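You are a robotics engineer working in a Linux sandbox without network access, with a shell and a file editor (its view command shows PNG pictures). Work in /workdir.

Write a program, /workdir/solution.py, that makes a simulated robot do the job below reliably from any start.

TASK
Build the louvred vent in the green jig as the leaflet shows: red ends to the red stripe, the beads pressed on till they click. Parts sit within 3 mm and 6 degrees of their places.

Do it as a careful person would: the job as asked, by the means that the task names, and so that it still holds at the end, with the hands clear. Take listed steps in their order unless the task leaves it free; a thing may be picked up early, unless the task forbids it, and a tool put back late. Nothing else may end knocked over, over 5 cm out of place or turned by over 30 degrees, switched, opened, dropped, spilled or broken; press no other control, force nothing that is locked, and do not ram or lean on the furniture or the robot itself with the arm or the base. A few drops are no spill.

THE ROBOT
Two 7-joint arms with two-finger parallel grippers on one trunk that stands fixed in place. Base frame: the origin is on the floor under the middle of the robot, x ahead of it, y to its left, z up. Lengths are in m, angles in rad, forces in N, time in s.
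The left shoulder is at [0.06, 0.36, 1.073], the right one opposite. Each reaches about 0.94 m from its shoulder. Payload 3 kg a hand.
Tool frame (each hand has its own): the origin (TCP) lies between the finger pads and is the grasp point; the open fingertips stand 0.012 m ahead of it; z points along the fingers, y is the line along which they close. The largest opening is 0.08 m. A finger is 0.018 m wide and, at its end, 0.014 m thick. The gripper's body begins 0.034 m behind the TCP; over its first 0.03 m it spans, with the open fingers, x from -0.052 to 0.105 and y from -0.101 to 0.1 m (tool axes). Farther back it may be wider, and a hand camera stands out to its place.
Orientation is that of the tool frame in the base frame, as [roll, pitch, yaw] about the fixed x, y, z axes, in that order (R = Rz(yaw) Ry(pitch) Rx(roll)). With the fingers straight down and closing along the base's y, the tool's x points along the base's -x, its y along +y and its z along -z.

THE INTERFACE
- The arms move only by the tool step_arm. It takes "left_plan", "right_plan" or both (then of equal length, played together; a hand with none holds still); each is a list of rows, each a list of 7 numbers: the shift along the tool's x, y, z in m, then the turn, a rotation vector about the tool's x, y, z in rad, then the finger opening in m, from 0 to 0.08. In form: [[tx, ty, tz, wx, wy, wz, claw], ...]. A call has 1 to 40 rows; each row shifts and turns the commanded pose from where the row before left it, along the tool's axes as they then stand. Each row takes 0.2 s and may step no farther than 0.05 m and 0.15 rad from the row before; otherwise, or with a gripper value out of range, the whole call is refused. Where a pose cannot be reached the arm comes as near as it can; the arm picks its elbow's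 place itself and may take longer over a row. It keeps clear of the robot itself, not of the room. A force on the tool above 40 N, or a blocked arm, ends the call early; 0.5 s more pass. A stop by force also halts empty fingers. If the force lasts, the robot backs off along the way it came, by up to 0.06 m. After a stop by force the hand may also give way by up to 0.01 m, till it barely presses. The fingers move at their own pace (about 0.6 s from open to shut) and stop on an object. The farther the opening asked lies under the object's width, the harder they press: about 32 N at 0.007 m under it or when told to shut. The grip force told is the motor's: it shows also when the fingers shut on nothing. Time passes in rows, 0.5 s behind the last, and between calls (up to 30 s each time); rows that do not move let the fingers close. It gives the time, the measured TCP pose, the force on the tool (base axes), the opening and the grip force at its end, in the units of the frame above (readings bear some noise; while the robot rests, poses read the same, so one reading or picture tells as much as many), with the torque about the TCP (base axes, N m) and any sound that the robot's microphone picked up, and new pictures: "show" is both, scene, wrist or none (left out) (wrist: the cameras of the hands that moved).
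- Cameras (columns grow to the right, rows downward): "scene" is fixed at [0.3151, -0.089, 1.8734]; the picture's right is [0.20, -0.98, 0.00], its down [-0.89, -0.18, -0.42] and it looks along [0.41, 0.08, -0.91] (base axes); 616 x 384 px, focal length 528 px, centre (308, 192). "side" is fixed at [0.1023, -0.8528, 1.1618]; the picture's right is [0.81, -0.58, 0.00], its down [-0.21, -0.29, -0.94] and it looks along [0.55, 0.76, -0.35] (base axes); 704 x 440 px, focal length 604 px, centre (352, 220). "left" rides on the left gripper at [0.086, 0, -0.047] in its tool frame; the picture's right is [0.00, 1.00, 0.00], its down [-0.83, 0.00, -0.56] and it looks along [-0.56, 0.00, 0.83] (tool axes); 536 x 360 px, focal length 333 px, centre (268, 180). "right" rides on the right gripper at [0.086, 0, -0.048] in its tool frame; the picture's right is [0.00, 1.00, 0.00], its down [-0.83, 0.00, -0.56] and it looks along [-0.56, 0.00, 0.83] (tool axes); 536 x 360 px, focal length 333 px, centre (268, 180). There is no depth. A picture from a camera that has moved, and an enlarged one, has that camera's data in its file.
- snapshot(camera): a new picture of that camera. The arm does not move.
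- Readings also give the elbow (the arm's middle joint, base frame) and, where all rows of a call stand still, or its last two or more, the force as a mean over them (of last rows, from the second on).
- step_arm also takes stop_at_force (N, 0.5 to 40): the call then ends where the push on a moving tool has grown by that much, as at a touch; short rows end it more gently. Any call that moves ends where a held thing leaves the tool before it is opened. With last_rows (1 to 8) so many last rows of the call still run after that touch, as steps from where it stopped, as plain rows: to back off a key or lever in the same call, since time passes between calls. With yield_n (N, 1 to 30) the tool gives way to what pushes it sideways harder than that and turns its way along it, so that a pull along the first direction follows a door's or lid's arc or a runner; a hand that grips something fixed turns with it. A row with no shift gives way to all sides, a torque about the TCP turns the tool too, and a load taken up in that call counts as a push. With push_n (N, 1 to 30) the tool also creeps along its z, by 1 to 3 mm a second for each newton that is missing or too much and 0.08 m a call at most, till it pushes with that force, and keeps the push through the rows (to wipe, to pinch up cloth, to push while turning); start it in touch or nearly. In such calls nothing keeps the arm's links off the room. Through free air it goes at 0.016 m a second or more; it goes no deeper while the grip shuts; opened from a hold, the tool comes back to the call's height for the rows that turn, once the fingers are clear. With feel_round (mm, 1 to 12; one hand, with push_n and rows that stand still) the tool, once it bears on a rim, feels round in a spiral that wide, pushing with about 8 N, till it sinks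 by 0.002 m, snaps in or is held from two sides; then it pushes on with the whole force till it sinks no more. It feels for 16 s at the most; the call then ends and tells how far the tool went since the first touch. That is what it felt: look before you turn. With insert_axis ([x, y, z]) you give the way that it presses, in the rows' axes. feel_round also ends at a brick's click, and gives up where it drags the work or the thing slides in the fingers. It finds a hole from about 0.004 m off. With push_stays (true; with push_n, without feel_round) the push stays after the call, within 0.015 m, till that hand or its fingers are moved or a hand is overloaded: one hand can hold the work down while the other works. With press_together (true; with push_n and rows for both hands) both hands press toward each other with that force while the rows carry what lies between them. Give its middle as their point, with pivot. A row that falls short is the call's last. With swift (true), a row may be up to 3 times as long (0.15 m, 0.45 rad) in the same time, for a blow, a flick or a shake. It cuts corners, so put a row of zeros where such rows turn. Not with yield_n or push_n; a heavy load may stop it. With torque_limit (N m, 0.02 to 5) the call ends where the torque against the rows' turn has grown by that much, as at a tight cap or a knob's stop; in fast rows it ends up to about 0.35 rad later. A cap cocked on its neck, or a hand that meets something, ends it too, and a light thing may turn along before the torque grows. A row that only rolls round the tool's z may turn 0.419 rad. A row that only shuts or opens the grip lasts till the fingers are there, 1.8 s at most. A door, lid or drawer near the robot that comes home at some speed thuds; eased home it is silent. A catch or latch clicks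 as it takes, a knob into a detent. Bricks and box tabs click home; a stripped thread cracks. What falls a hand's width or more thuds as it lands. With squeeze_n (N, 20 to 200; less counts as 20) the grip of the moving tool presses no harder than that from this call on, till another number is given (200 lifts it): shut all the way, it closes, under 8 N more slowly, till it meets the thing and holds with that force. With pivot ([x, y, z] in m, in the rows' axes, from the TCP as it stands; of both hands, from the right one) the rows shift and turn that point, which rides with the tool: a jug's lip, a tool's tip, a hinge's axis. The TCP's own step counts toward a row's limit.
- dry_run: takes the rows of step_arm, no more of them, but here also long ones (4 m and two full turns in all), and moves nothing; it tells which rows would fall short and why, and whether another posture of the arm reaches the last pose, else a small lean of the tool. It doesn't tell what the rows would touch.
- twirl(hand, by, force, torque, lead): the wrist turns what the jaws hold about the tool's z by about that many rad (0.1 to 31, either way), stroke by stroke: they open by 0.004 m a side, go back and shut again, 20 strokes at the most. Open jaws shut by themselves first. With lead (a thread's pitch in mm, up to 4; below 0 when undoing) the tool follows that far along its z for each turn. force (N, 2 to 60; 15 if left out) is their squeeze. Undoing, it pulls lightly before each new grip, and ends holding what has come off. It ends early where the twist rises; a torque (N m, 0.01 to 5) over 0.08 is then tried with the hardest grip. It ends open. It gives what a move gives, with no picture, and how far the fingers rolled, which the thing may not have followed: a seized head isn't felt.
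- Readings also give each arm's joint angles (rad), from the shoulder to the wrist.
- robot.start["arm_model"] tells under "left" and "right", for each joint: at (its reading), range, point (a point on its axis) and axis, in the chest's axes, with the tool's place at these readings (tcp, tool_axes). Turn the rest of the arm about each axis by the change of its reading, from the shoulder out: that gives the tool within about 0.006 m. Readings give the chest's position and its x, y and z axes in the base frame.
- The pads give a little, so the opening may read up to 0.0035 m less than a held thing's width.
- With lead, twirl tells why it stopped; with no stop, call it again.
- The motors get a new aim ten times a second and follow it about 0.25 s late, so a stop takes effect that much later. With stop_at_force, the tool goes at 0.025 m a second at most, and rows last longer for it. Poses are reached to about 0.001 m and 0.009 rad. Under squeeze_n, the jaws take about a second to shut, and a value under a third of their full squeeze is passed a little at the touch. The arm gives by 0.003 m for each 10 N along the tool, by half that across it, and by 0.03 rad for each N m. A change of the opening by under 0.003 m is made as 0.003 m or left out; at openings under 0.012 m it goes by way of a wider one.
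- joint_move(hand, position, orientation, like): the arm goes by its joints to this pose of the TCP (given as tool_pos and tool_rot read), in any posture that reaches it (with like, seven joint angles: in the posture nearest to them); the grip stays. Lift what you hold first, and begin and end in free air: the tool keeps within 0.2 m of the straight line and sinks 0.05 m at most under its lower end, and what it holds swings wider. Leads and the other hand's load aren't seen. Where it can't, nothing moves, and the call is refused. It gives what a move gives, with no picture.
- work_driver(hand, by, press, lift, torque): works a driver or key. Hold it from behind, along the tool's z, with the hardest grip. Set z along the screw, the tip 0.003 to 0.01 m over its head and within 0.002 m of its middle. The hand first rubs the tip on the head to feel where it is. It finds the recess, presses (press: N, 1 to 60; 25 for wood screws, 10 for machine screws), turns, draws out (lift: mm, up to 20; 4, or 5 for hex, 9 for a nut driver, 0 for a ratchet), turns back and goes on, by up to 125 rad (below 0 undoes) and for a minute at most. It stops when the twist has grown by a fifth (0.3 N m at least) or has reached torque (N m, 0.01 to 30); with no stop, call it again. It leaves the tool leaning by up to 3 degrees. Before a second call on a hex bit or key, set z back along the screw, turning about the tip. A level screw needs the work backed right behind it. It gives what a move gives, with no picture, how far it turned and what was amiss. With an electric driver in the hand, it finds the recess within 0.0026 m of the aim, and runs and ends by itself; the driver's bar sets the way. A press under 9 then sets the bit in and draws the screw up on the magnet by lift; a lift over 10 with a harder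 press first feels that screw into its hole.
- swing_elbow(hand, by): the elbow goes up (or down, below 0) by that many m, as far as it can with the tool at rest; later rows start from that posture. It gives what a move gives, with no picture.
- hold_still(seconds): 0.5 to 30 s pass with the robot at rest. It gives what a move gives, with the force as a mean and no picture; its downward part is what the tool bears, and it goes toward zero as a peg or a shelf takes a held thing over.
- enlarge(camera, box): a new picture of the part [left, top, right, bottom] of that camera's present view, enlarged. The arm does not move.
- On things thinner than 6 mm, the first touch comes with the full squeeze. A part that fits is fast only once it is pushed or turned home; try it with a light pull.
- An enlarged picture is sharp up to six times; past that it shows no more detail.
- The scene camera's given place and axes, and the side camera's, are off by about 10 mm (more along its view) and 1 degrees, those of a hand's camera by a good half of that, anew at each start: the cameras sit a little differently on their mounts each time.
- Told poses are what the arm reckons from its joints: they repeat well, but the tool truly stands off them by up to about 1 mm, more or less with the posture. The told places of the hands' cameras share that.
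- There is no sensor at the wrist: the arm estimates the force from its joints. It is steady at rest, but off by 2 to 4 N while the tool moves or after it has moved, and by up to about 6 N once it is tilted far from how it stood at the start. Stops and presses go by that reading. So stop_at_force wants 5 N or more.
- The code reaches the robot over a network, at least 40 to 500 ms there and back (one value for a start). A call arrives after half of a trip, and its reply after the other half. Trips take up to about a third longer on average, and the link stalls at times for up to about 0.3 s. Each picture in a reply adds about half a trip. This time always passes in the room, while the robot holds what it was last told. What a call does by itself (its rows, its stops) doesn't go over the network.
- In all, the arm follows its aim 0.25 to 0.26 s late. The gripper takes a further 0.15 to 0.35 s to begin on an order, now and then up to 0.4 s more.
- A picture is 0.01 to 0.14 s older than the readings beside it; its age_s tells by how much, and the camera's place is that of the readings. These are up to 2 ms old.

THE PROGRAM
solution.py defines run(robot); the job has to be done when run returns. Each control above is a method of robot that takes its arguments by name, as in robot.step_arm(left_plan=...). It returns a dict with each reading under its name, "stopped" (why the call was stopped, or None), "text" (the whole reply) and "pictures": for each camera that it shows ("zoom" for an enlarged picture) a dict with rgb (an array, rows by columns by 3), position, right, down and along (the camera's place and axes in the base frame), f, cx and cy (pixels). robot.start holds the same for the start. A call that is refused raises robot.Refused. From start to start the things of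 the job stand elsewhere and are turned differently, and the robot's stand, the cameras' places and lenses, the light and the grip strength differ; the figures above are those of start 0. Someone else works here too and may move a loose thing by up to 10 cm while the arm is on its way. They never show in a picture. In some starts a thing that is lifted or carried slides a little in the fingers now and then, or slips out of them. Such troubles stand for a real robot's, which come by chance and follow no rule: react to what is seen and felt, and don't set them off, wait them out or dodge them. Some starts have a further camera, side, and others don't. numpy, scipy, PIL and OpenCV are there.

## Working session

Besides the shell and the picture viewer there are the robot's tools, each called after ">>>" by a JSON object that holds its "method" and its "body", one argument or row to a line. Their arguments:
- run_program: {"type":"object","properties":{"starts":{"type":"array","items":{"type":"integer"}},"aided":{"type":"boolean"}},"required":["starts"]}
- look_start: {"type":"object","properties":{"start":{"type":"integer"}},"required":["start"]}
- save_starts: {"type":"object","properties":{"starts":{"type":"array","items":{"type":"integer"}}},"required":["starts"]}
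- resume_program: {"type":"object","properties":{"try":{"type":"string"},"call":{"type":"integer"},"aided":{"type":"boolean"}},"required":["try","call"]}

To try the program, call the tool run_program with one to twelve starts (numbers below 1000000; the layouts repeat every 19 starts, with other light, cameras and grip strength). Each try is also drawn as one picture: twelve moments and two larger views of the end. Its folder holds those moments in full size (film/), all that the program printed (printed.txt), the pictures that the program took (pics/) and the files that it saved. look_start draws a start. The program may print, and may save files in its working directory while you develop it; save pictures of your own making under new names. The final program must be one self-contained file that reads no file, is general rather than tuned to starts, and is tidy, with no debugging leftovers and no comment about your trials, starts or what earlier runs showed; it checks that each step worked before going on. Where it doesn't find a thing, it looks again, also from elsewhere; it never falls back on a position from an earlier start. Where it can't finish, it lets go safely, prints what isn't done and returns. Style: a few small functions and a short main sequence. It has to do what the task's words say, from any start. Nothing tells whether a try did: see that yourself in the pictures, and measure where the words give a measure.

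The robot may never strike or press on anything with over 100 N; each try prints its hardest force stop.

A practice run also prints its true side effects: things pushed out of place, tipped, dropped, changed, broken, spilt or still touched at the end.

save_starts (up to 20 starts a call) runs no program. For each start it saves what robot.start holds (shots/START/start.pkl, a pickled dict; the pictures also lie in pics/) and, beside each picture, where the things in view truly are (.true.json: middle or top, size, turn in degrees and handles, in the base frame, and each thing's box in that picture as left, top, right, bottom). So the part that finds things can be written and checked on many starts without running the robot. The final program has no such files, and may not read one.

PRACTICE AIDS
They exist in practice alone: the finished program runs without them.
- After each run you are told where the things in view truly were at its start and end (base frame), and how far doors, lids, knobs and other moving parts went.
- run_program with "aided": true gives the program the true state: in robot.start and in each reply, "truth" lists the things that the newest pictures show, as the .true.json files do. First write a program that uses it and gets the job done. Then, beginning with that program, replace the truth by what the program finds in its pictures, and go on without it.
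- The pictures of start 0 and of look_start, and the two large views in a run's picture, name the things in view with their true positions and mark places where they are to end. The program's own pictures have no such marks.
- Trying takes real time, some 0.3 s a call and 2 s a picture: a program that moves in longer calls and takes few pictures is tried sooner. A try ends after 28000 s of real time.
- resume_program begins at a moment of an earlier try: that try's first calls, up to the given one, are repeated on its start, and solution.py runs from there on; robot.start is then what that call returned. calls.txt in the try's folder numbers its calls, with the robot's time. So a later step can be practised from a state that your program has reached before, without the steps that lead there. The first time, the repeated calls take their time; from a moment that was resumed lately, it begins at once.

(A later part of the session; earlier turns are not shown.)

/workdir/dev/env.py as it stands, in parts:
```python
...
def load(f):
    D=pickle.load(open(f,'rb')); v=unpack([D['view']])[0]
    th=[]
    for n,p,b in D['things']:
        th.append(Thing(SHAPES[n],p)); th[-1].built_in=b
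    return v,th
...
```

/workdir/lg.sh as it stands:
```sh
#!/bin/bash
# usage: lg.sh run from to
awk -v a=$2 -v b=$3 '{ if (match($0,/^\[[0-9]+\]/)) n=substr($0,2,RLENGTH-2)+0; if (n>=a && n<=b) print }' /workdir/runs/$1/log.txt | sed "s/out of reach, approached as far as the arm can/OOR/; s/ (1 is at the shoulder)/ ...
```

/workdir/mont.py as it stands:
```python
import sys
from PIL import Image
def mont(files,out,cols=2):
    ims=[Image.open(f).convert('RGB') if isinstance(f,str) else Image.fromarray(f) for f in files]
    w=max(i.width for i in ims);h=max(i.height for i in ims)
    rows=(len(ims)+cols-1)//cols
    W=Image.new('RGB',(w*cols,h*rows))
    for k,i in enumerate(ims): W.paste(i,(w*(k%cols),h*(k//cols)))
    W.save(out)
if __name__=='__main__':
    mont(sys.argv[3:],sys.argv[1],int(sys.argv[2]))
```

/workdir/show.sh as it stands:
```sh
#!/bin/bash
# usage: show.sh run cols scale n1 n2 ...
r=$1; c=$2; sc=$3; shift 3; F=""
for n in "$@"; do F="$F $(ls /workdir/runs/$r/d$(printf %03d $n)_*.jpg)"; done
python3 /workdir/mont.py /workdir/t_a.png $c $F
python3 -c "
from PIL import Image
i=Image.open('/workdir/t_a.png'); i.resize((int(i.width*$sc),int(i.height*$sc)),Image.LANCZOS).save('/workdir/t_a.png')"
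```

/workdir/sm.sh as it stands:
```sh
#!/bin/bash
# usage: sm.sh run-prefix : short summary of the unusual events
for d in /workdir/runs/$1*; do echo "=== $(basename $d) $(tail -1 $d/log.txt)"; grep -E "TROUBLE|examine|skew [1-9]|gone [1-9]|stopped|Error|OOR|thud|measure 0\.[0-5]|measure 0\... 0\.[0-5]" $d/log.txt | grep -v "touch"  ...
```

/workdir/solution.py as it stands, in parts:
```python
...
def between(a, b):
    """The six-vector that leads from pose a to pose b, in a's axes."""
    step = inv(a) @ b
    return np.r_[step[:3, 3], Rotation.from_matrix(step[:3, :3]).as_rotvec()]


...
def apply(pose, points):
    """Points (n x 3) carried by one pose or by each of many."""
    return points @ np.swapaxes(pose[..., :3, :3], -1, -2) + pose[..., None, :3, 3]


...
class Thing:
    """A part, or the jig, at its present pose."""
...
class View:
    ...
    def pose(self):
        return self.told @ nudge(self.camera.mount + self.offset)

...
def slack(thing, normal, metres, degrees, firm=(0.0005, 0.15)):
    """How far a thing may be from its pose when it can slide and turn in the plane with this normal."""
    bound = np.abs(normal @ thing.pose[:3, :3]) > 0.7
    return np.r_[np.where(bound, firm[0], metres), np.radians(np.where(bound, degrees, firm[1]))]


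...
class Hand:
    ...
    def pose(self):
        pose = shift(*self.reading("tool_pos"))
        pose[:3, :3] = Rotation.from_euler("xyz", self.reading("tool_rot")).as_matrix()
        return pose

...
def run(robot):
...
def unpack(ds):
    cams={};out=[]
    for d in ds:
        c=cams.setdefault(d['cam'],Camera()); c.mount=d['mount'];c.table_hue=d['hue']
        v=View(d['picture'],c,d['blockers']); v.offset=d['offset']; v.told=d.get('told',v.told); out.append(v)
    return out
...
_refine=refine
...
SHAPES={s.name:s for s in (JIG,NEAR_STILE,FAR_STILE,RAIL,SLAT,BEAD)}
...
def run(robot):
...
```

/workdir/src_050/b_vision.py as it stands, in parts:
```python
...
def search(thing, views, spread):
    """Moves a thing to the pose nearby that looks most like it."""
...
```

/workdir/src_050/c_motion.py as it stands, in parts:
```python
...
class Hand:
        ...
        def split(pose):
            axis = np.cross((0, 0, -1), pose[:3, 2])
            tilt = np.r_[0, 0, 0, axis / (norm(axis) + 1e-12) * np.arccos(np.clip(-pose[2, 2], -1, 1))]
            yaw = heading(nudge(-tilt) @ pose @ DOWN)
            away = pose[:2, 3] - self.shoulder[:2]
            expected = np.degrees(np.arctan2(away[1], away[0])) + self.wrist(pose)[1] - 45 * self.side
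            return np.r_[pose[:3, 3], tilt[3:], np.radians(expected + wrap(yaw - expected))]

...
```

```bash
cd /workdir; cat > t9.py <<'EOF'
import re,glob,sys
rows=[]
for f in sorted(glob.glob('runs/051_*/log.txt')+glob.glob('runs/031_*/log.txt')+glob.glob('runs/027_*/log.txt')+glob.glob('runs/026_*/log.txt')):
    L=open(f).read().split('\n'); shape=None
    for i,l in enumerate(L):
        m=re.search(r'pick (left|right) (near stile|far stile|end rail|slat|bead)',l)
        if m: shape=m.group(2)
        if '  started' in l:
            v=[float(x) for x in re.findall(r'-?\d+\.\d*',l.split('started')[1])]
            nxt=L[i+1:i+5]
            kept=re.search(r'kept (.*)',nxt[0]); kept=kept.group(1) if kept else '?'
            inn=[x for x in nxt[:3] if '  in [' in x]
            res='back'
            if inn:
                res='in z=%s'%re.findall(r'-?\d+\.\d*',inn[0].split(' in ')[1])[2]+' '+re.search(r'short \S+',inn[0]).group(0)
                for x in L[i+1:i+12]:
                    if 'TROUBLE' in x: res+=' BAD'; break
                    if '== step' in x: break
            rows.append((shape,v[2],v[4],v[-1],kept,res,f.split('/')[1],l.split(']')[0]))
for s in ('slat','end rail'):
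    R=sorted([r for r in rows if r[0]==s],key=lambda r:r[1])
    print(s,len(R),[round(R[int(q*len(R))][1],1) for q in (0,.25,.5,.75)])
    for r in R[int(len(R)*0.75):]: print('  ',*r[1:])
EOF
python3 t9.py
```

```text
slat 171 [43.0, 44.1, 44.4, 44.8]
   44.82 -0.26 -0.7 15/15, 1/1 in z=37.27 short 36.0 027_start41 [304
   44.82 -0.23 0.5 14/14, 4/4 in z=1.43 short 2.0 051_start60 [209
   44.83 -0.31 0.8 15/15, 1/1 in z=36.45 short 36.0 027_start53 [239
   44.83 -0.01 0.6 13/13, 1/1 in z=36.50 short 28.0 027_start56 [294
   44.88 -0.21 0.2 14/14, 5/5 in z=2.43 short 2.0 051_start62 [164
   44.88 -0.03 -1.4 11/11, 4/4 in z=37.22 short 34.0 051_start71 [329
   44.89 -0.12 -1.6 15/15, 1/1 in z=5.63 short 6.0 027_start38 [255
   44.91 -0.03 1.3 14/14, 4/4 in z=4.64 short 6.0 051_start64 [185
   44.93 0.09 -1.5 13/13, 7/7 in z=2.97 short 4.0 031_start46 [222
   44.94 0.24 2.5 15/15, 1/1 in z=37.48 short 38.0 027_start59 [329
   44.94 -0.04 2.1 15/15, 6/6 in z=23.17 short 24.0 051_start69 [305
   44.95 -0.32 -3.4 14/14, 1/1 in z=36.78 short 28.0 026_start55 [301
   44.95 -0.39 -4.0 7/7, 7/7 in z=5.03 short 6.0 051_start66 [194
   44.98 0.04 -1.1 9/9, 7/7 in z=36.43 short 28.0 031_start46 [269
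   44.98 -0.41 3.0 14/14, 7/7 in z=7.23 short 8.0 051_start68 [384
   45.03 -0.45 -0.3 8/8, 6/6 in z=37.89 short 38.0 051_start60 [351
   45.06 -0.03 1.5 15/15, 1/1 in z=5.42 short 6.0 027_start56 [186
   45.08 0.12 3.1 10/10, 5/5 in z=37.22 short 36.0 051_start64 [269
   45.09 -0.01 1.5 14/14, 1/1 in z=7.72 short 8.0 027_start51 [206
   45.13 -0.03 1.5 14/14, 1/1 in z=-0.97 short 0.0 026_start43 [165
   45.14 -0.55 1.4 16/16, 1/1 in z=24.87 short 26.0 026_start52 [386
   45.17 -0.04 1.5 14/14, 1/1 in z=17.24 short 18.0 026_start44 [314
   45.17 -0.43 -4.4 9/9, 7/7 in z=4.59 short 6.0 051_start66 [170
   45.17 0.19 4.1 5/5, 4/4 in z=26.56 short 28.0 051_start66 [308
   45.18 -0.49 1.6 9/9, 1/1 in z=24.42 short 26.0 027_start49 [335
   45.19 -0.24 0.2 13/14, 6/6 in z=7.40 short 8.0 051_start62 [187
   45.25 0.04 0.0 18/18, 1/1 in z=-0.62 short 0.0 026_start54 [222
   45.25 -0.03 -2.1 13/13, 4/4 in z=5.41 short 6.0 051_start65 [230
   45.27 -0.11 0.8 14/14, 1/1 in z=34.93 short 28.0 026_start44 [263
   45.29 0.12 0.3 17/17, 5/5 in z=2.05 short 2.0 051_start65 [255
   45.43 0.13 2.6 12/12, 1/1 in z=4.55 short 6.0 027_start49 [226
   45.45 -0.0 0.3 7/7, 4/4 in z=33.98 short 28.0 051_start67 [337
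   45.49 -0.18 1.9 11/11, 1/1 in z=35.99 short 38.0 027_start49 [308
   45.49 0.21 -0.1 7/7, 1/1 in z=3.69 short 4.0 027_start53 [167
   45.51 0.01 -2.8 13/13, 1/1 in z=35.88 short 28.0 026_start55 [239
   45.87 -0.4 -2.9 9/9, 7/7 in z=34.42 short 28.0 051_start65 [338
   46.89 0.22 4.3 15/21, 0/1 back 026_start54 [245
   47.89 0.13 10.2 17/23, 0/1 back 027_start59 [204
   48.07 0.54 5.6 18/21, 0/1 back 026_start54 [181
   49.6 0.26 8.3 14/17, 5/8 in z=32.36 short 2.0 BAD 051_start68 [194
   49.8 0.19 9.7 10/11, 0/1 back 027_start49 [211
   49.8 -0.32 3.0 3/4, 3/4 back 051_start62 [223
   50.22 0.23 -0.8 9/10, 7/8 back 051_start66 [251
end rail 64 [38.2, 39.1, 39.4, 40.1]
   40.11 0.12 3.0 12/12, 2/2 in z=-0.07 short 0.0 027_start59 [150
   40.11 0.15 0.8 12/12, 10/10 in z=-0.38 short 0.0 051_start60 [184
   40.2 -0.11 0.9 10/10, 10/10 in z=0.54 short 0.0 051_start61 [148
   40.25 -0.12 -0.8 15/16, 1/2 in z=0.84 short 0.0 026_start55 [146
   40.25 0.06 -0.5 16/16, 2/2 in z=-0.34 short 0.0 027_start38 [203
   40.35 0.12 2.5 18/18, 10/10 in z=-1.07 short 0.0 051_start60 [136
   40.49 0.16 0.8 17/17, 10/10 in z=0.20 short 0.0 051_start70 [177
   40.58 -0.03 1.6 6/6, 0/0 in z=-0.06 short 0.0 027_start41 [140
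   42.48 0.68 5.9 16/18, 0/2 back 027_start56 [120
   43.05 -0.94 4.0 14/16, 0/2 back 026_start55 [116
   43.96 0.39 7.0 12/16, 0/2 back 026_start55 [132
   45.06 -0.48 -0.1 11/16, 8/10 back 051_start67 [208
   45.09 -0.81 8.6 15/17, 7/9 back 051_start68 [127
   46.12 0.11 8.3 15/18, 7/10 back 051_start69 [128
   47.05 -0.35 1.6 14/14, 2/2 back 026_start40 [160
   48.25 -0.32 0.5 14/14, 12/12 back 051_start60 [168
```

```bash
cd /workdir; ls runs/051_start68 | grep jpg | sed -n 50,130p | grep -v survey | tr '\n' ' '; ./lg.sh 051_start68 258 276 | cut -c1-100; grep "parts 1" runs/051_start68/log.txt | sed -n 3,5p | cut -c1-900
```

```text
d055_inspect.jpg d056_pick.jpg d057_examine.jpg d058_measure.jpg d059_sight.jpg d060_sight.jpg d061_inspect.jpg d068_inspect.jpg d069_pick.jpg d070_examine.jpg d071_measure.jpg d072_sight.jpg d073_sight.jpg d074_inspect.jpg d075_pick.jpg d076_measure.jpg d077_sight.jpg d078_sight.jpg d079_inspect.jpg d080_inspect.jpg d081_pick.jpg d082_measure.jpg d083_measure.jpg d084_sight.jpg d085_sight.jpg d086_inspect.jpg d093_inspect.jpg d094_pick.jpg d095_examine.jpg d096_measure.jpg d097_sight.jpg d098_sight.jpg d099_inspect.jpg d100_inspect.jpg d107_inspect.jpg d108_pick.jpg d109_examine.jpg d110_measure.jpg d111_sight.jpg d112_sight.jpg d113_inspect.jpg d114_inspect.jpg d115_pick.jpg d116_measure.jpg d117_sight.jpg d118_sight.jpg d119_inspect.jpg d126_inspect.jpg d127_pick.jpg [258] parts 11 [('bead', '[709.8 -551.4 728.5 | -0.00 0.03 6.14]'), ('bead', '[719.9 -422.1 728.5 | 
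[272] parts 12 [('bead', '[709.7 -550.9 728.5 | -0.01 0.05 6.06]'), ('bead', '[719.8 -421.7 728.5 | 
[276]   inspect 0.97 0.08 [2.45 24.48 10.69 | -50.05 18.08 6.90]
[276] pick left slat -25/-10/-/22 skew 0 open 34
[258] parts 11 [('bead', '[709.8 -551.4 728.5 | -0.00 0.03 6.14]'), ('bead', '[719.9 -422.1 728.5 | 0.02 0.08 0.11]'), ('slat', '[654.2 319.9 751.5 | -0.07 0.02 -0.18]'), ('slat', '[654.2 283.9 751.5 | -0.10 -0.03 -0.10]'), ('slat', '[654.0 247.9 751.5 | -0.13 0.01 -0.06]'), ('slat', '[654.1 212.0 751.5 | -0.07 0.06 -0.14]'), ('slat', '[653.8 176.0 751.5 | -0.10 -0.00 -0.10]')] gone 1
[272] parts 12 [('bead', '[709.7 -550.9 728.5 | -0.01 0.05 6.06]'), ('bead', '[719.8 -421.7 728.5 | 0.02 0.06 0.04]'), ('slat', '[653.2 318.6 751.5 | -0.05 0.01 -0.15]'), ('slat', '[653.0 282.7 751.5 | -0.07 -0.02 -0.08]'), ('slat', '[653.1 246.8 751.5 | -0.11 -0.00 -0.12]'), ('slat', '[652.9 210.8 751.5 | -0.07 0.05 -0.13]'), ('slat', '[653.1 174.9 751.5 | -0.11 -0.01 -0.09]'), ('slat', '[710.7 53.7 784.4 | -9.34 15.15 11.06]')] gone 0
[331] parts 12 [('bead', '[709.6 -550.7 728.5 | -0.01 0.07 6.05]'), ('bead', '[719.6 -421.6 728.5 | 0.02 0.01 0.05]'), ('slat', '[653.4 318.7 751.5 | -0.02 0.02 -0.09]'), ('slat', '[653.2 282.6 751.5 | -0.05 -0.02 -0.01]'), ('slat', '[653.2 246.7 751.5 | -0.11 -0.00 -0.06]'), ('slat', '[653.0 210.8 751.5 | -0.08 0.05 -0.11]'), ('slat', '[653.1 174.9 751.5 | -0.13 -0.02 -0.09]'), ('slat', '[709.4 36.7 759.8 | 40.12 0.34 -3.07]')] gone 0
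```

```bash
cd /workdir; ./show.sh 051_start68 2 0.75 55 61 74 86
```

```text
(no output)
```

View /workdir/t_a.png

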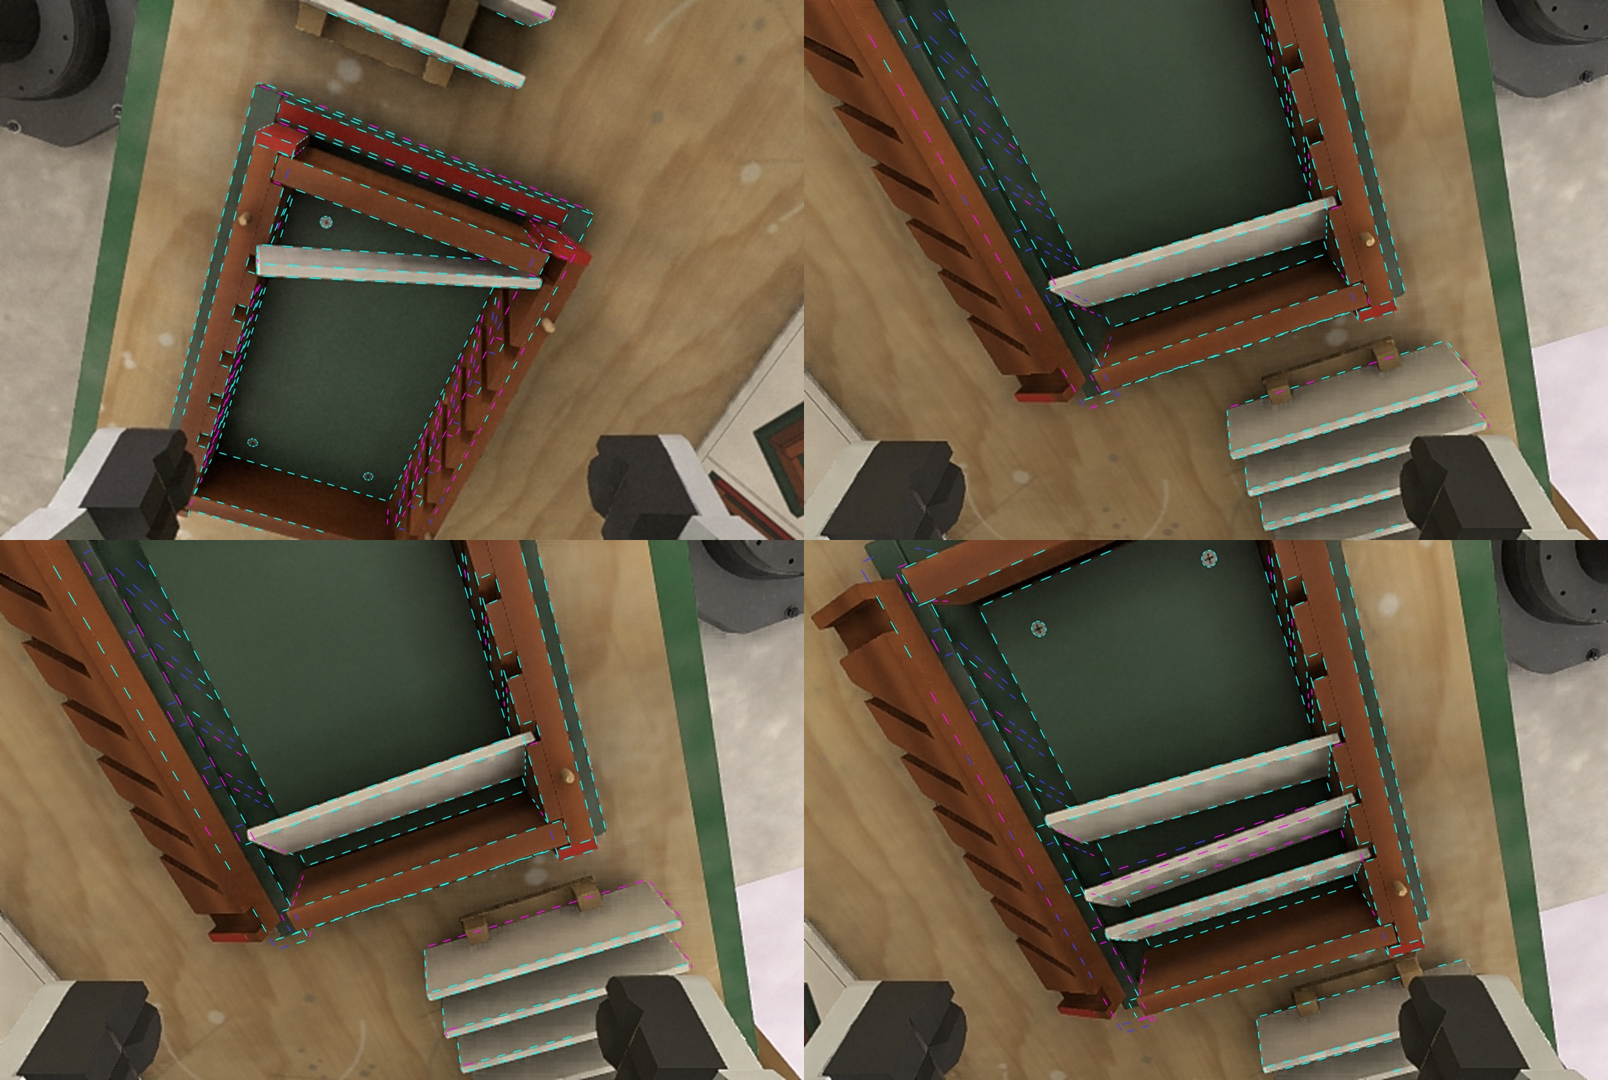

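```bash
cd /workdir; ./lg.sh 051_start60 280 300 | cut -c1-170;  ./lg.sh 051_start60 385 445 | cut -c1-170; ls runs/051_start60 | grep jpg | grep -v survey | tail -22 | tr '\n' ' '
```

```text
[282]   seen 0.97 [1.41 0.20 -0.41 | -0.04 0.04 -0.02]
[288]   chain ['-62/-10/-/22', '50/0/+/20']
[291]   measure 0.81 0.57 err [-1.90 -0.51 0.85 | -0.16 0.27 0.07] in hand [0.97 -1.25 -0.56 | -0.32 -0.22 -0.62]
[296] TROUBLE the right hand missed the slat
[389]   inspect 0.97 0.97 [0.00 -0.55 -0.79 | 0.75 -0.32 0.09]
[389] == step 9 t=815
[389] pick right slat -25/-10/-/22 skew 0 open 34
[392]   seen 0.94 [0.50 -0.40 -0.32 | 0.00 0.03 0.17]
[401]   measure 0.90 1.00 err [1.57 -0.34 -0.55 | 0.07 0.02 -0.13] in hand [0.60 -0.54 0.34 | 0.12 -0.16 -0.00]
[403]   sight err [1.41 0.02 -0.72 | 0.07 -0.08 -0.08] kept 18/18, 10/10
[405]   lined up [0.50 -0.58 -0.64 | 0.02 0.36 -0.05]
[406]   started [0.37 -3.81 44.47 | 0.20 -0.20 -0.08] [ 1.6  0.4 -0.3]
[407]   sight err [1.40 0.03 -0.69 | 0.07 -0.08 -0.06] kept 15/15, 7/7
[408]   in [0.49 -3.19 35.41 | 0.23 -0.10 -0.16] short 36.0 [ 2.1 -1.8  2.5]
[412]    ! ['stopped in row 30 (right hand): touch']
[412]   pushed right from 35.7 to 1.3 [-0.4 -0.5 -0.1]
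[417]   inspect 0.97 0.97 [0.00 -0.47 -0.21 | 0.64 -0.19 0.05]
[417] == step 10 t=874
[417] pick right bead 38/10/+/9 skew 0 open 60
[419]   seen 0.96 [-0.55 -0.02 -0.33 | 0.00 0.03 0.02]
[422]    ! ['stopped in row 9 (right hand): touch']
[422] TROUBLE something is in the way of the bead
[442] parts 12 [('bead', '[741.6 -551.6 728.4 | -0.01 0.06 9.37]'), ('bead', '[860.4 -448.4 728.7 | -11.98 -0.08 173.42]')] gone 1
[442] pick right bead -38/-10/-/9 skew 0 open 60
[444]   seen 0.96 [0.38 0.21 -0.54 | -0.00 -0.01 0.06]
d057_pick.jpg d058_measure.jpg d059_measure.jpg d060_sight.jpg d061_sight.jpg d062_inspect.jpg d063_pick.jpg d064_measure.jpg d065_sight.jpg d066_sight.jpg d067_inspect.jpg d068_pick.jpg d069_measure.jpg d070_sight.jpg d071_sight.jpg d072_inspect.jpg d073_pick.jpg d080_pick.jpg d081_measure.jpg d082_sight.jpg d083_sight.jpg d084_inspect.jpg 
```

```bash
cd /workdir; ./show.sh 051_start60 2 0.7 73 77 78 79; sed -n 415,430p runs/051_start60/calls.txt; ls runs/051_start60/film
```

```text
415 870.0 s snapshot
416 873.5 s step_arm
417 873.8 s snapshot
418 879.5 s step_arm
419 879.8 s snapshot
420 882.6 s step_arm
421 883.8 s step_arm
422 886.4 s step_arm
423 888.1 s hold_still
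424 889.5 s step_arm
425 891.0 s step_arm
426 893.8 s step_arm
427 896.6 s step_arm
428 900.3 s step_arm
429 900.6 s snapshot
430 903.5 s step_arm
00_0s.png
01_38s.png
02_85s.png
03_136s.png
04_194s.png
05_268s.png
06_421s.png
07_588s.png
08_765s.png
09_894s.png
10_1047s.png
11_1161s.png
```

View /workdir/t_a.png

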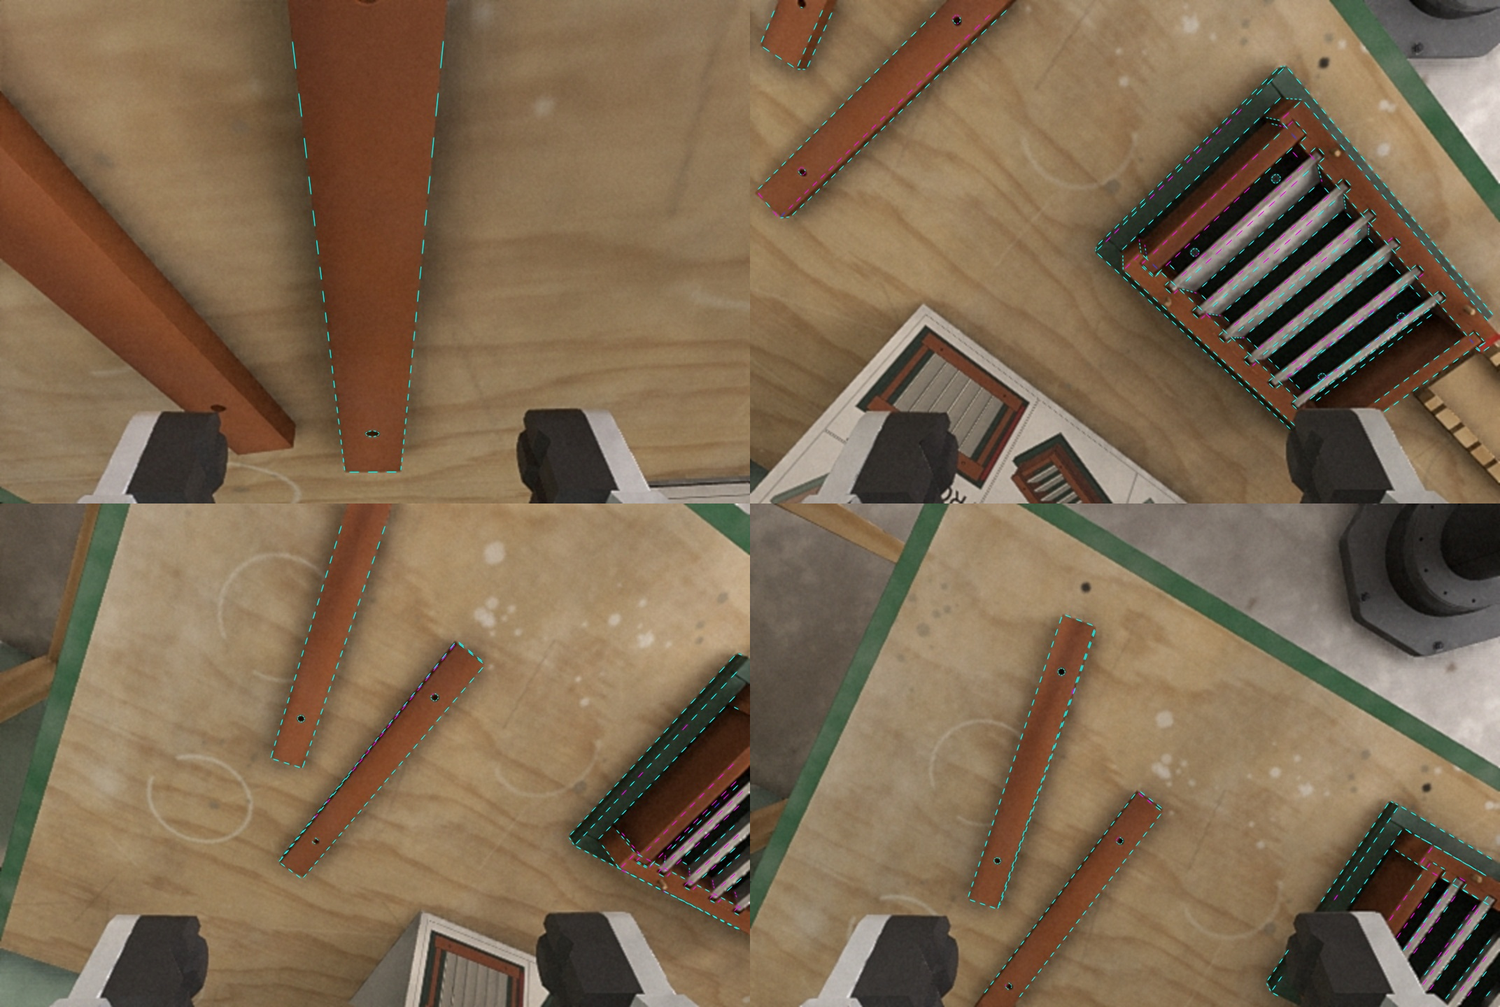

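```bash
cd /workdir; grep "parts 1" runs/051_start60/log.txt | sed -n 2p | cut -c1-600; for s in 63 65 67 69 70 71; do ./sm.sh 051_start$s 130; done
```

```text
[324] parts 12 [('bead', '[741.6 -551.4 728.4 | -0.01 0.04 9.35]'), ('bead', '[775.8 -457.6 728.4 | 0.00 -0.01 173.73]'), ('slat', '[654.4 211.5 751.4 | -0.12 0.08 0.07]'), ('slat', '[654.2 175.6 751.4 | -0.11 0.06 -0.01]'), ('slat', '[687.6 422.7 745.2 | 0.08 -1.99 150.50]')] gone 1
=== 051_start63 [426] END t=864
[117] pick left end rail 62/0/+/17 skew 20 open 52
[130]   examine 0.91 0.92 in hand [1.35 0.44 6.96 | 2.93 -0.54 0.95]
[131] TROUBLE the end rail slipped out of the left hand
[152] parts 12 [('bead', '[768.2 -639.1 727.3 | 0.01 -0.09 169.69]'), ('bead', '[842.5 -503.7 727.3 | 0.02 0.02 2.87]'), ('slat', 
[167]   examine 0.93 1.00 in hand [-0.85 -1.69 0.31 | -2.76 0.37 -0.25]
[169]   examine 0.95 1.00 in hand [-0.56 -1.35 0.64 | -2.42 -0.08 0.28]
=== 051_start65 [438] END t=977
[71]   examine 0.81 0.81 in hand [0.54 -0.51 -0.93 | -0.05 0.23 -0.01]
[111]   examine 0.72 0.87 in hand [-0.09 0.21 -2.26 | 0.12 -1.58 0.12]
[127]   examine 0.71 0.88 in hand [0.99 0.25 -2.22 | 0.04 -1.49 0.02]
[143]   examine 0.71 0.89 in hand [0.17 -0.59 -1.96 | 0.01 -1.19 -0.00]
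[184] pick left end rail -50/0/-/17 skew 20 open 52
[197]   examine 0.82 0.93 in hand [-0.95 0.36 3.69 | 0.03 0.92 0.02]
=== 051_start67 [509] END t=1103
[87]   examine 0.88 0.85 in hand [0.12 0.01 0.79 | 0.11 0.05 0.00]
[101]   examine 0.87 0.85 in hand [-0.52 -0.52 0.10 | 0.05 0.42 -0.03]
[118]   examine 0.89 0.85 in hand [-0.14 -0.45 -0.45 | 0.02 0.55 0.09]
[133]   examine 0.88 0.87 in hand [-0.42 -0.13 -0.61 | 0.06 0.04 -0.03]
[148]   examine 0.89 0.87 in hand [-0.44 -0.02 -0.00 | 0.29 -0.26 0.29]
[216]   examine 0.76 1.00 in hand [2.45 0.00 -1.05 | 0.06 -5.28 -0.02]
[232] pick left end rail 62/10/+/23 skew 10 open 48
[244]   examine 0.80 1.00 in hand [1.43 -0.15 3.32 | 0.04 -0.11 -0.00]
[405]    ! ['stopped in row 6 (right hand): the force on the tool passed its limit at 40 N (the readings are from after the stop);
[480]   measure 0.50 1.00 err [0.52 1.04 0.44 | 0.32 0.06 0.07] in hand [-0.81 0.04 0.60 | 0.04 0.53 -0.10]
[484]   examine 0.96 0.70 in hand [0.10 -0.30 1.04 | 0.42 0.17 0.10]
=== 051_start69 [505] END t=1195
[135]   examine 0.79 1.00 in hand [-1.22 -0.35 -1.25 | -0.10 4.25 -0.05]
[384]   measure 0.80 0.01 err [0.78 1.45 0.01 | 0.34 -0.03 0.24] in hand [0.63 0.13 0.32 | -0.00 0.16 0.36]
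[388]   examine 0.96 0.74 in hand [54.94 1.94 1.10 | -0.13 0.30 -0.26]
[396]   examine 0.96 0.72 in hand [-0.78 -0.08 -0.43 | 0.04 0.05 0.06]
[403]   examine 0.94 0.77 in hand [1.79 -0.04 -3.33 | -0.15 3.02 0.74]
[410]   examine 0.93 0.76 in hand [0.54 0.07 0.16 | -0.03 -0.34 -0.20]
[417]   examine 0.94 0.76 in hand [1.08 0.20 -0.24 | 0.03 -0.41 -0.20]
[425]   examine 0.93 0.72 in hand [-1.19 0.13 -0.17 | 0.06 -0.06 -0.02]
[432]   examine 0.94 0.72 in hand [0.07 -0.16 0.24 | -0.03 0.00 -0.02]
[440]   examine 0.94 0.72 in hand [-0.05 0.42 0.02 | -0.09 0.02 -0.01]
[448]   examine 0.92 0.66 in hand [0.57 -0.08 -0.64 | 0.09 0.11 -0.02]
[451] TROUBLE the bead does not go in
=== 051_start70 [495] END t=932
[79]    ! ['stopped in row 16 (right hand): the held thing left the tool; the commanded pose is now the measured one']
[79] TROUBLE the near stile slipped out of the right hand
[99] parts 11 [('bead', '[744.7 -563.8 728.3 | 0.00 -0.01 6.09]'), ('bead', '[768.0 -449.2 728.3 | 0.00 0.03 170.94]'), ('end rail
[130]   examine 0.74 0.78 in hand [-0.17 1.22 2.35 | -0.04 -0.49 0.15]
[145]   examine 0.75 0.82 in hand [-1.21 1.18 -1.61 | -0.05 0.62 -0.07]
[187] pick left end rail 50/10/+/23 skew 20 open 52
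[201]   examine 0.96 1.00 in hand [-0.05 0.88 4.19 | 0.06 -0.05 -0.10]
[446]    ! ['stopped in row 4 (right hand): the held thing left the tool; the commanded pose is now the measured one']
[446] TROUBLE the bead slipped out of the right hand
=== 051_start71 [477] END t=1048
[53]    ! ['stopped in row 6 (right hand): the held thing left the tool; the commanded pose is now the measured one']
[53] TROUBLE the far stile slipped out of the right hand
[95]   examine 0.75 0.81 in hand [0.01 -1.24 0.09 | 0.04 0.35 0.36]
[134] pick left end rail 25/-10/+/18 skew 30 open 56
[149]   examine 0.84 1.00 in hand [-0.14 0.10 3.93 | -0.04 0.13 -0.02]
[167] pick left end rail 50/-30/+/20 skew 42 open 61
[182]   examine 0.42 0.39 in hand [4.07 0.36 -1.39 | 0.00 -1.39 0.02]
[184]   examine 0.81 0.68 in hand [8.12 0.03 -10.90 | 0.76 -19.49 0.01]
[185] TROUBLE the end rail does not go in
```

```bash
cd /workdir; ./lg.sh 051_start67 62 170 | cut -c1-130;  ./lg.sh 051_start67 396 412 | cut -c1-250; ./lg.sh 051_start69 372 410 | cut -c1-130
```

```text
[62] parts 12 [] gone 0
[62] jig [709.2 -49.6 730.4 | 0.00 0.00 -89.92]
[62] == step 0 t=140
[62] pick right far stile 12/20/-/19 skew 0 open 50
[64]   seen 0.89 [0.27 0.07 0.15 | -0.00 0.02 0.05]
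[74]   measure 0.79 1.00 err [-1.41 0.94 0.74 | -0.02 -0.03 -0.02] in hand [-0.67 0.23 0.46 | -0.02 -0.05 0.13]
[76]   sight err [-1.37 0.94 0.73 | -0.02 -0.03 -0.01] kept 18/18, 5/5
[78]   lined up [0.73 0.37 0.03 | -0.13 -0.18 -0.30]
[79]    ! ['stopped in row 14 (right hand): touch']
[79]   started [0.54 -0.53 6.30 | -0.08 -0.07 0.07] [ 0.6 -0.9 -0.7]
[80]   sight err [-1.28 0.95 0.72 | -0.02 -0.03 -0.01] kept 18/18, 5/5
[87]   examine 0.88 0.85 in hand [0.12 0.01 0.79 | 0.11 0.05 0.00]
[90]   measure 0.79 1.00 err [-1.48 1.09 0.69 | 0.05 -0.04 -0.03] in hand [-0.07 0.10 -1.09 | -0.01 -0.13 0.07]
[92]   sight err [-1.55 1.08 0.70 | 0.05 -0.04 -0.03] kept 18/18, 5/5
[94]   lined up [-0.07 -0.11 0.45 | -0.06 0.03 -0.25]
[95]    ! ['stopped in row 14 (right hand): touch']
[95]   started [0.44 -1.11 2.48 | -0.32 0.71 0.05] [-4.6 -1.9  1.6]
[96]   sight err [-1.37 1.09 0.67 | 0.05 -0.03 -0.03] kept 18/18, 5/5
[101]   examine 0.87 0.85 in hand [-0.52 -0.52 0.10 | 0.05 0.42 -0.03]
[105]   measure 0.79 1.00 err [-1.54 1.74 0.97 | 0.13 -0.02 0.01] in hand [0.41 0.21 0.14 | -0.02 -0.13 0.03]
[107]   sight err [-1.40 1.74 0.95 | 0.13 -0.01 -0.00] kept 18/18, 5/5
[109]   lined up [0.34 -0.07 -0.53 | -0.13 -0.02 -0.31]
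[110]    ! ['stopped in row 14 (right hand): touch']
[110]   started [0.40 -0.96 5.35 | -0.10 -0.12 0.09] [-2.6 -2.4 -1.4]
[111]   sight err [-1.34 1.75 0.94 | 0.13 -0.01 -0.01] kept 18/18, 5/5
[118]   examine 0.89 0.85 in hand [-0.14 -0.45 -0.45 | 0.02 0.55 0.09]
[121]   measure 0.79 1.00 err [-1.46 1.89 0.96 | 0.18 -0.01 -0.01] in hand [-0.25 0.28 -0.40 | -0.02 -0.14 0.01]
[123]   sight err [-1.47 1.89 0.96 | 0.18 -0.01 -0.02] kept 18/18, 5/5
[125]   lined up [0.12 -0.50 -0.19 | -0.19 0.42 -0.11]
[126]    ! ['stopped in row 14 (right hand): touch']
[126]   started [0.49 -0.96 4.82 | -0.27 0.30 0.10] [-3.2 -2.7  0.5]
[127]   sight err [-1.57 1.89 0.98 | 0.18 -0.02 -0.02] kept 18/18, 5/5
[133]   examine 0.88 0.87 in hand [-0.42 -0.13 -0.61 | 0.06 0.04 -0.03]
[136]   measure 0.79 1.00 err [-1.74 1.68 0.67 | 0.19 -0.02 0.01] in hand [0.29 0.36 -0.50 | -0.02 0.09 -0.04]
[138]   sight err [-1.87 1.67 0.69 | 0.19 -0.02 -0.01] kept 17/17, 4/4
[140]   lined up [-0.50 -0.30 -0.71 | -0.15 0.23 -0.12]
[141]    ! ['stopped in row 14 (right hand): touch']
[141]   started [-0.49 -1.17 5.96 | -0.30 0.28 -0.13] [-3.6 -3.   2.7]
[142]   sight err [-1.52 1.69 0.63 | 0.19 -0.00 -0.02] kept 17/17, 4/4
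[148]   examine 0.89 0.87 in hand [-0.44 -0.02 -0.00 | 0.29 -0.26 0.29]
[153]   measure 0.79 1.00 err [-1.64 1.99 0.61 | 0.19 0.01 -0.03] in hand [0.41 -0.03 -0.37 | 0.00 -0.10 -0.00]
[156]   sight err [-1.46 2.00 0.58 | 0.19 0.02 -0.02] kept 18/18, 5/5
[158]   lined up [0.79 0.38 -0.54 | -0.16 -0.18 0.23]
[159]   started [0.81 -1.11 -0.30 | -0.12 0.10 0.13] [-5.1 -2.   5.5]
[160]   sight err [-1.64 1.99 0.62 | 0.19 0.01 -0.03] kept 18/18, 5/5
[160]   in [0.81 -1.31 -0.33 | -0.13 0.10 0.14] short 0.0 [-5.1 -2.   5.5]
[166]   inspect 0.82 0.82 [-0.34 -0.51 -0.07 | 0.38 0.14 -0.01]
[166] == step 1 t=362
[166] pick right near stile -25/0/+/17 skew 0 open 50
[168]   seen 0.85 [1.38 -0.47 -0.74 | -0.00 -0.04 0.05]
[398]   measure 0.93 0.77 err [0.53 0.36 -0.01 | 0.06 -0.16 -0.10] in hand [2.18 -0.49 0.69 | -0.16 0.15 -0.15]
[400]   sight err [0.43 0.64 -0.51 | 0.17 -0.18 -0.08] kept 14/14, 6/6
[402]   lined up [0.27 -0.10 -0.92 | 0.17 0.19 0.09]
[403]   started [0.52 -0.14 43.02 | 0.21 0.36 -0.03] [ 0.7 -1.7  0. ]
[404]   sight err [0.53 0.45 -0.37 | 0.13 -0.23 -0.05] kept 14/14, 4/4
[405]    ! ['stopped in row 6 (right hand): the force on the tool passed its limit at 40 N (the readings are from after the stop); the commanded pose is now the measured one']
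[405]   in [-0.37 0.21 22.42 | 0.08 0.25 -0.19] short 24.0 [ 0.4 -1.1  1.5]
[409]    ! ['stopped in row 23 (right hand): touch']
[409]   pushed right from 22.8 to 1.0 [ 0.1 -1.7  0.7]
[372] == step 11 t=846
[372] pick right bead 38/0/+/8 skew 0 open 60
[375]   seen 0.95 [0.20 0.32 -0.29 | 0.00 0.03 0.00]
[384]   measure 0.80 0.01 err [0.78 1.45 0.01 | 0.34 -0.03 0.24] in hand [0.63 0.13 0.32 | -0.00 0.16 0.36]
[388]   examine 0.96 0.74 in hand [54.94 1.94 1.10 | -0.13 0.30 -0.26]
[391]   measure 0.86 1.00 err [0.69 1.09 -0.55 | 0.28 0.11 0.17] in hand [0.00 -0.50 0.60 | 0.00 0.62 0.25]
[396]   examine 0.96 0.72 in hand [-0.78 -0.08 -0.43 | 0.04 0.05 0.06]
[399]   measure 0.83 1.00 err [0.63 1.09 -0.71 | 0.24 0.14 0.11] in hand [0.00 -0.46 0.57 | 0.00 0.66 0.11]
[403]   examine 0.94 0.77 in hand [1.79 -0.04 -3.33 | -0.15 3.02 0.74]
[406]   measure 0.86 1.00 err [0.66 1.27 -0.26 | 0.31 0.10 0.19] in hand [-0.00 -0.26 2.12 | 0.00 -0.33 -0.12]
[410]   examine 0.93 0.76 in hand [0.54 0.07 0.16 | -0.03 -0.34 -0.20]
```

```bash
cd /workdir; cat >> t9.py <<'EOF'
print()
for s in ('far stile','near stile','bead'):
    R=sorted([r for r in rows if r[0]==s],key=lambda r:r[1])
    print(s,len(R),[round(R[int(q*len(R))][1],1) for q in (0,.25,.5,.75)])
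    for r in R:
        if r[5]=='back' or 'BAD' in r[5] or r[1]>(2.5 if s!='bead' else 4): print('  ',*r[1:])
EOF
python3 t9.py | sed -n '/^far stile/,$p'
```

```text
far stile 43 [-1.4, 0.0, 0.8, 4.8]
   2.48 0.71 1.6 18/18, 5/5 back 051_start67 [95
   2.53 -0.36 0.0 18/19, 4/5 in z=2.51 short 0.0 031_start46 [60
   2.55 -0.75 -0.4 20/20, 11/11 back 031_start38 [91
   3.04 0.22 0.9 16/18, 4/4 in z=3.00 short 0.0 026_start52 [94
   3.25 -0.95 1.1 18/18, 9/9 back 031_start38 [107
   3.43 0.07 -2.9 22/22, 5/5 in z=3.39 short 0.0 026_start55 [62
   3.57 -0.15 -5.1 16/17, 4/4 in z=3.56 short 0.0 026_start54 [80
   4.1 -0.45 2.4 17/17, 4/4 back 026_start52 [79
   4.82 0.3 0.5 18/18, 5/5 back 051_start67 [126
   4.97 0.07 -0.2 19/19, 4/4 back 051_start71 [89
   5.35 -0.12 -1.4 18/18, 5/5 back 051_start67 [110
   5.95 0.2 -0.9 14/17, 1/4 back 051_start68 [62
   5.96 0.28 2.7 17/17, 4/4 back 051_start67 [141
   6.03 -0.02 -3.6 16/16, 4/4 back 026_start54 [64
   6.3 -0.07 -0.7 18/18, 5/5 back 051_start67 [79
   6.43 0.17 -1.2 13/13, 3/3 back 027_start51 [63
   7.04 -0.13 -0.3 17/17, 4/4 back 051_start65 [63
   7.21 -0.23 2.7 18/18, 5/5 back 026_start52 [62
   7.26 -0.16 1.8 19/19, 5/5 back 027_start46 [60
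near stile 33 [-0.9, -0.1, 0.1, 0.5]
   3.48 0.32 1.2 12/13, 3/3 back 051_start70 [138
   4.35 -0.25 0.2 16/17, 3/4 back 051_start65 [104
   5.37 -0.05 -2.9 14/17, 3/4 back 051_start65 [120
   5.52 -0.19 -2.0 18/18, 4/4 back 051_start65 [136
   7.34 0.02 -1.7 16/16, 4/4 back 051_start60 [86
bead 58 [-0.0, 0.6, 0.9, 1.2]
   2.81 0.42 2.0 7/13, 0/2 back 027_start38 [668
   8.05 0.22 1.3 12/14, 8/8 back 027_start38 [684
   8.24 0.07 -1.0 14/15, 3/4 back 027_start38 [550
   8.41 0.09 -1.4 8/8, 3/3 back 027_start38 [598
   8.74 0.09 -2.0 13/14, 5/5 back 027_start38 [438
   8.82 0.17 -1.3 9/9, 2/2 back 027_start38 [507
   9.63 0.03 -3.2 10/15, 5/8 back 031_start38 [394
   9.77 0.07 -3.5 5/5, 1/1 back 027_start38 [613
```

```bash
cd /workdir; cat > t10.py <<'EOF'
import re,glob,sys,pickle
exec(open('solution.py').read().split('def run(robot):\n    import os')[0])
out=[]
for d in sorted(glob.glob('runs/051_*')):
    L=[l for l in open(d+'/log.txt').read().split('\n')]
    ev=[(i,l) for i,l in enumerate(L) if '  sight ' in l]
    fs=sorted(glob.glob(d+'/d*_sight.pkl'))
    assert len(ev)==len(fs)
    for (i,l),f in zip(ev,fs):
        D=pickle.load(open(f,'rb')); view=unpack([D['view']])[0]
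        things=[Thing(SHAPES[n],p) for n,p,b in D['things']]
        part=min((t for t,(n,p,b) in zip(things,D['things']) if not b and n!='jig'),key=lambda t:norm(t.pose[:3,3]-view.pose[:3,3]))
        others=[t for t in things if t is not part]
        old=part.pose
        spread=slack(part,view.pose[:3,0],0.001,0.5,(0.0005,0.2))*(2,1,1,1,1,1)
        sc=_refine(part,[view],spread,others)
        e=apply(inv(old)@part.pose,np.outer((-1,1),part.shape.half*(1,0,0)))
        dz=np.abs(e[:,2]).max()*1000; v=between(old,part.pose)
        st=[x for x in L[i-2:i] if 'started' in x]
        z=float(re.findall(r'-?\d+\.\d*',st[-1].split('started')[1])[2]) if st and 'started' in L[i-1] else None
        ok=('  in [' in L[i+1]+L[i+2]) if z is not None else ('lined up' in L[i+1])
        out.append((part.shape.name,z,ok,round(dz,1),round(v[0]*1000,1),round(np.degrees(v[4]),2),np.round(sc,2),l.split('kept ')[1],f[9:]))
pickle.dump(out,open('o10.pkl','wb'))
for s in SHAPES:
    R=[r for r in out if r[0]==s]
    if not R: continue
    g=[r for r in R if r[2]]
    print(s,len(R),'dz',np.percentile([r[3] for r in g],[50,90,97,100]),'dx',np.percentile([abs(r[4]) for r in g],[50,90,97,100]),'score',np.percentile([min(r[6]) for r in g],[0,3,10]))
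    for r in R:
        if not r[2] or r[3]>1.5 or abs(r[4])>1.5 or min(r[6])<0.55: print('   ',*r[1:])
EOF
python3 t10.py
```

```text
near stile 35 dz [0.5   1.    1.016 1.1  ] dx [0.2  0.42 0.6  0.6 ] score [0.75 0.75 0.75]
    7.34 False 0.4 0.5 0.01 [0.83 1.  ] 16/16, 4/4 start60/d009_sight.pkl
    None False 0.9 -0.4 -0.05 [0.83 1.  ] 12/15, 1/3 start60/d012_sight.pkl
    4.35 False 1.8 -0.2 -0.34 [0.8  0.75] 16/17, 3/4 start65/d013_sight.pkl
    5.37 False 2.1 0.8 -0.42 [0.8  0.85] 14/17, 3/4 start65/d017_sight.pkl
    5.52 False 1.1 0.5 -0.35 [0.8 1. ] 18/18, 4/4 start65/d021_sight.pkl
    3.48 False 1.2 0.7 0.0 [0.83 1.  ] 12/13, 3/3 start70/d024_sight.pkl
far stile 38 dz [0.4   0.6   0.739 1.   ] dx [0.2   0.5   0.613 0.7  ] score [0.67  0.67  0.746]
    7.04 False 0.3 -0.3 -0.09 [0.79 0.9 ] 17/17, 4/4 start65/d004_sight.pkl
    6.3 False 0.3 0.1 -0.12 [0.79 1.  ] 18/18, 5/5 start67/d010_sight.pkl
    2.48 False 0.6 0.1 0.11 [0.79 1.  ] 18/18, 5/5 start67/d014_sight.pkl
    5.35 False 0.6 -0.0 0.18 [0.79 1.  ] 18/18, 5/5 start67/d018_sight.pkl
    4.82 False 0.3 0.3 0.0 [0.79 1.  ] 18/18, 5/5 start67/d022_sight.pkl
    5.96 False 0.1 -0.2 -0.03 [0.79 1.  ] 17/17, 4/4 start67/d026_sight.pkl
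    5.95 False 0.7 -1.0 0.03 [0.87 1.  ] 14/17, 1/4 start68/d004_sight.pkl
    4.97 False 0.7 -0.2 -0.21 [0.8  0.93] 19/19, 4/4 start71/d011_sight.pkl
end rail 56 dz [0.3   0.7   0.947 1.2  ] dx [0.2   0.5   0.647 1.   ] score [0.83  0.83  0.851]
    48.25 False 0.8 0.3 -0.36 [0.88 1.  ] 14/14, 12/12 start60/d027_sight.pkl
    45.06 False 3.2 0.2 -1.08 [0.9 1. ] 11/16, 8/10 start67/d040_sight.pkl
    45.09 False 2.7 0.5 -1.22 [0.91 1.  ] 15/17, 7/9 start68/d018_sight.pkl
    46.12 False 2.3 -0.8 0.62 [0.76 0.75] 15/18, 7/10 start69/d019_sight.pkl
slat 154 dz [0.4 0.9 1.3 1.7] dx [0.3   1.29  2.194 3.1  ] score [0.     0.5912 0.69  ]
    45.03 True 1.1 3.0 0.28 [0.69 1.  ] 8/8, 6/6 start60/d061_sight.pkl
    43.79 True 0.4 -1.7 -0.01 [0.81 0.69] 9/11, 4/4 start61/d036_sight.pkl
    None True 1.6 -1.7 0.54 [0.83 0.79] 12/12, 6/6 start61/d040_sight.pkl
    44.46 True 1.4 -1.7 0.28 [0.79 0.78] 11/11, 5/5 start61/d041_sight.pkl
    49.8 False 1.0 -1.1 -0.28 [0.87 0.71] 3/4, 3/4 start62/d036_sight.pkl
    44.13 True 0.8 -1.6 0.24 [0.87 0.76] 7/7, 4/4 start62/d041_sight.pkl
    None True 0.9 2.8 0.27 [0.82 0.7 ] 18/20, 4/6 start63/d039_sight.pkl
    44.62 True 0.1 3.1 -0.04 [0.88 0.86] 19/19, 5/5 start63/d040_sight.pkl
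    None True 0.0 -0.0 0.0 [0. 1.] 20/20, 16/16 start66/d004_sight.pkl
    1.07 True 0.0 -0.0 0.0 [0. 1.] 16/16, 12/12 start66/d005_sight.pkl
    50.22 False 0.8 1.9 0.25 [0.75 1.  ] 9/10, 7/8 start66/d040_sight.pkl
    44.26 True 1.7 0.1 0.48 [0.9  0.84] 10/10, 4/4 start68/d073_sight.pkl
    44.5 True 0.3 2.1 -0.05 [0.87 0.84] 7/7, 4/4 start68/d085_sight.pkl
    43.77 True 0.8 2.5 0.43 [0.88 0.69] 13/13, 3/3 start70/d044_sight.pkl
    44.31 True 0.4 1.9 0.28 [0.79 0.63] 12/12, 3/3 start70/d049_sight.pkl
    44.43 True 0.8 2.3 0.3 [0.87 1.  ] 12/12, 6/6 start70/d066_sight.pkl
    44.46 True 1.7 1.2 0.58 [0.88 1.  ] 15/15, 6/6 start71/d071_sight.pkl
bead 42 dz [0.4 0.8 1.1 1.6] dx [0.2   0.49  0.677 0.7  ] score [0.8    0.8046 0.83  ]
    -0.01 True 1.6 -0.3 -0.37 [0.86 1.  ] 18/20, 2/4 start69/d091_sight.pkl
```

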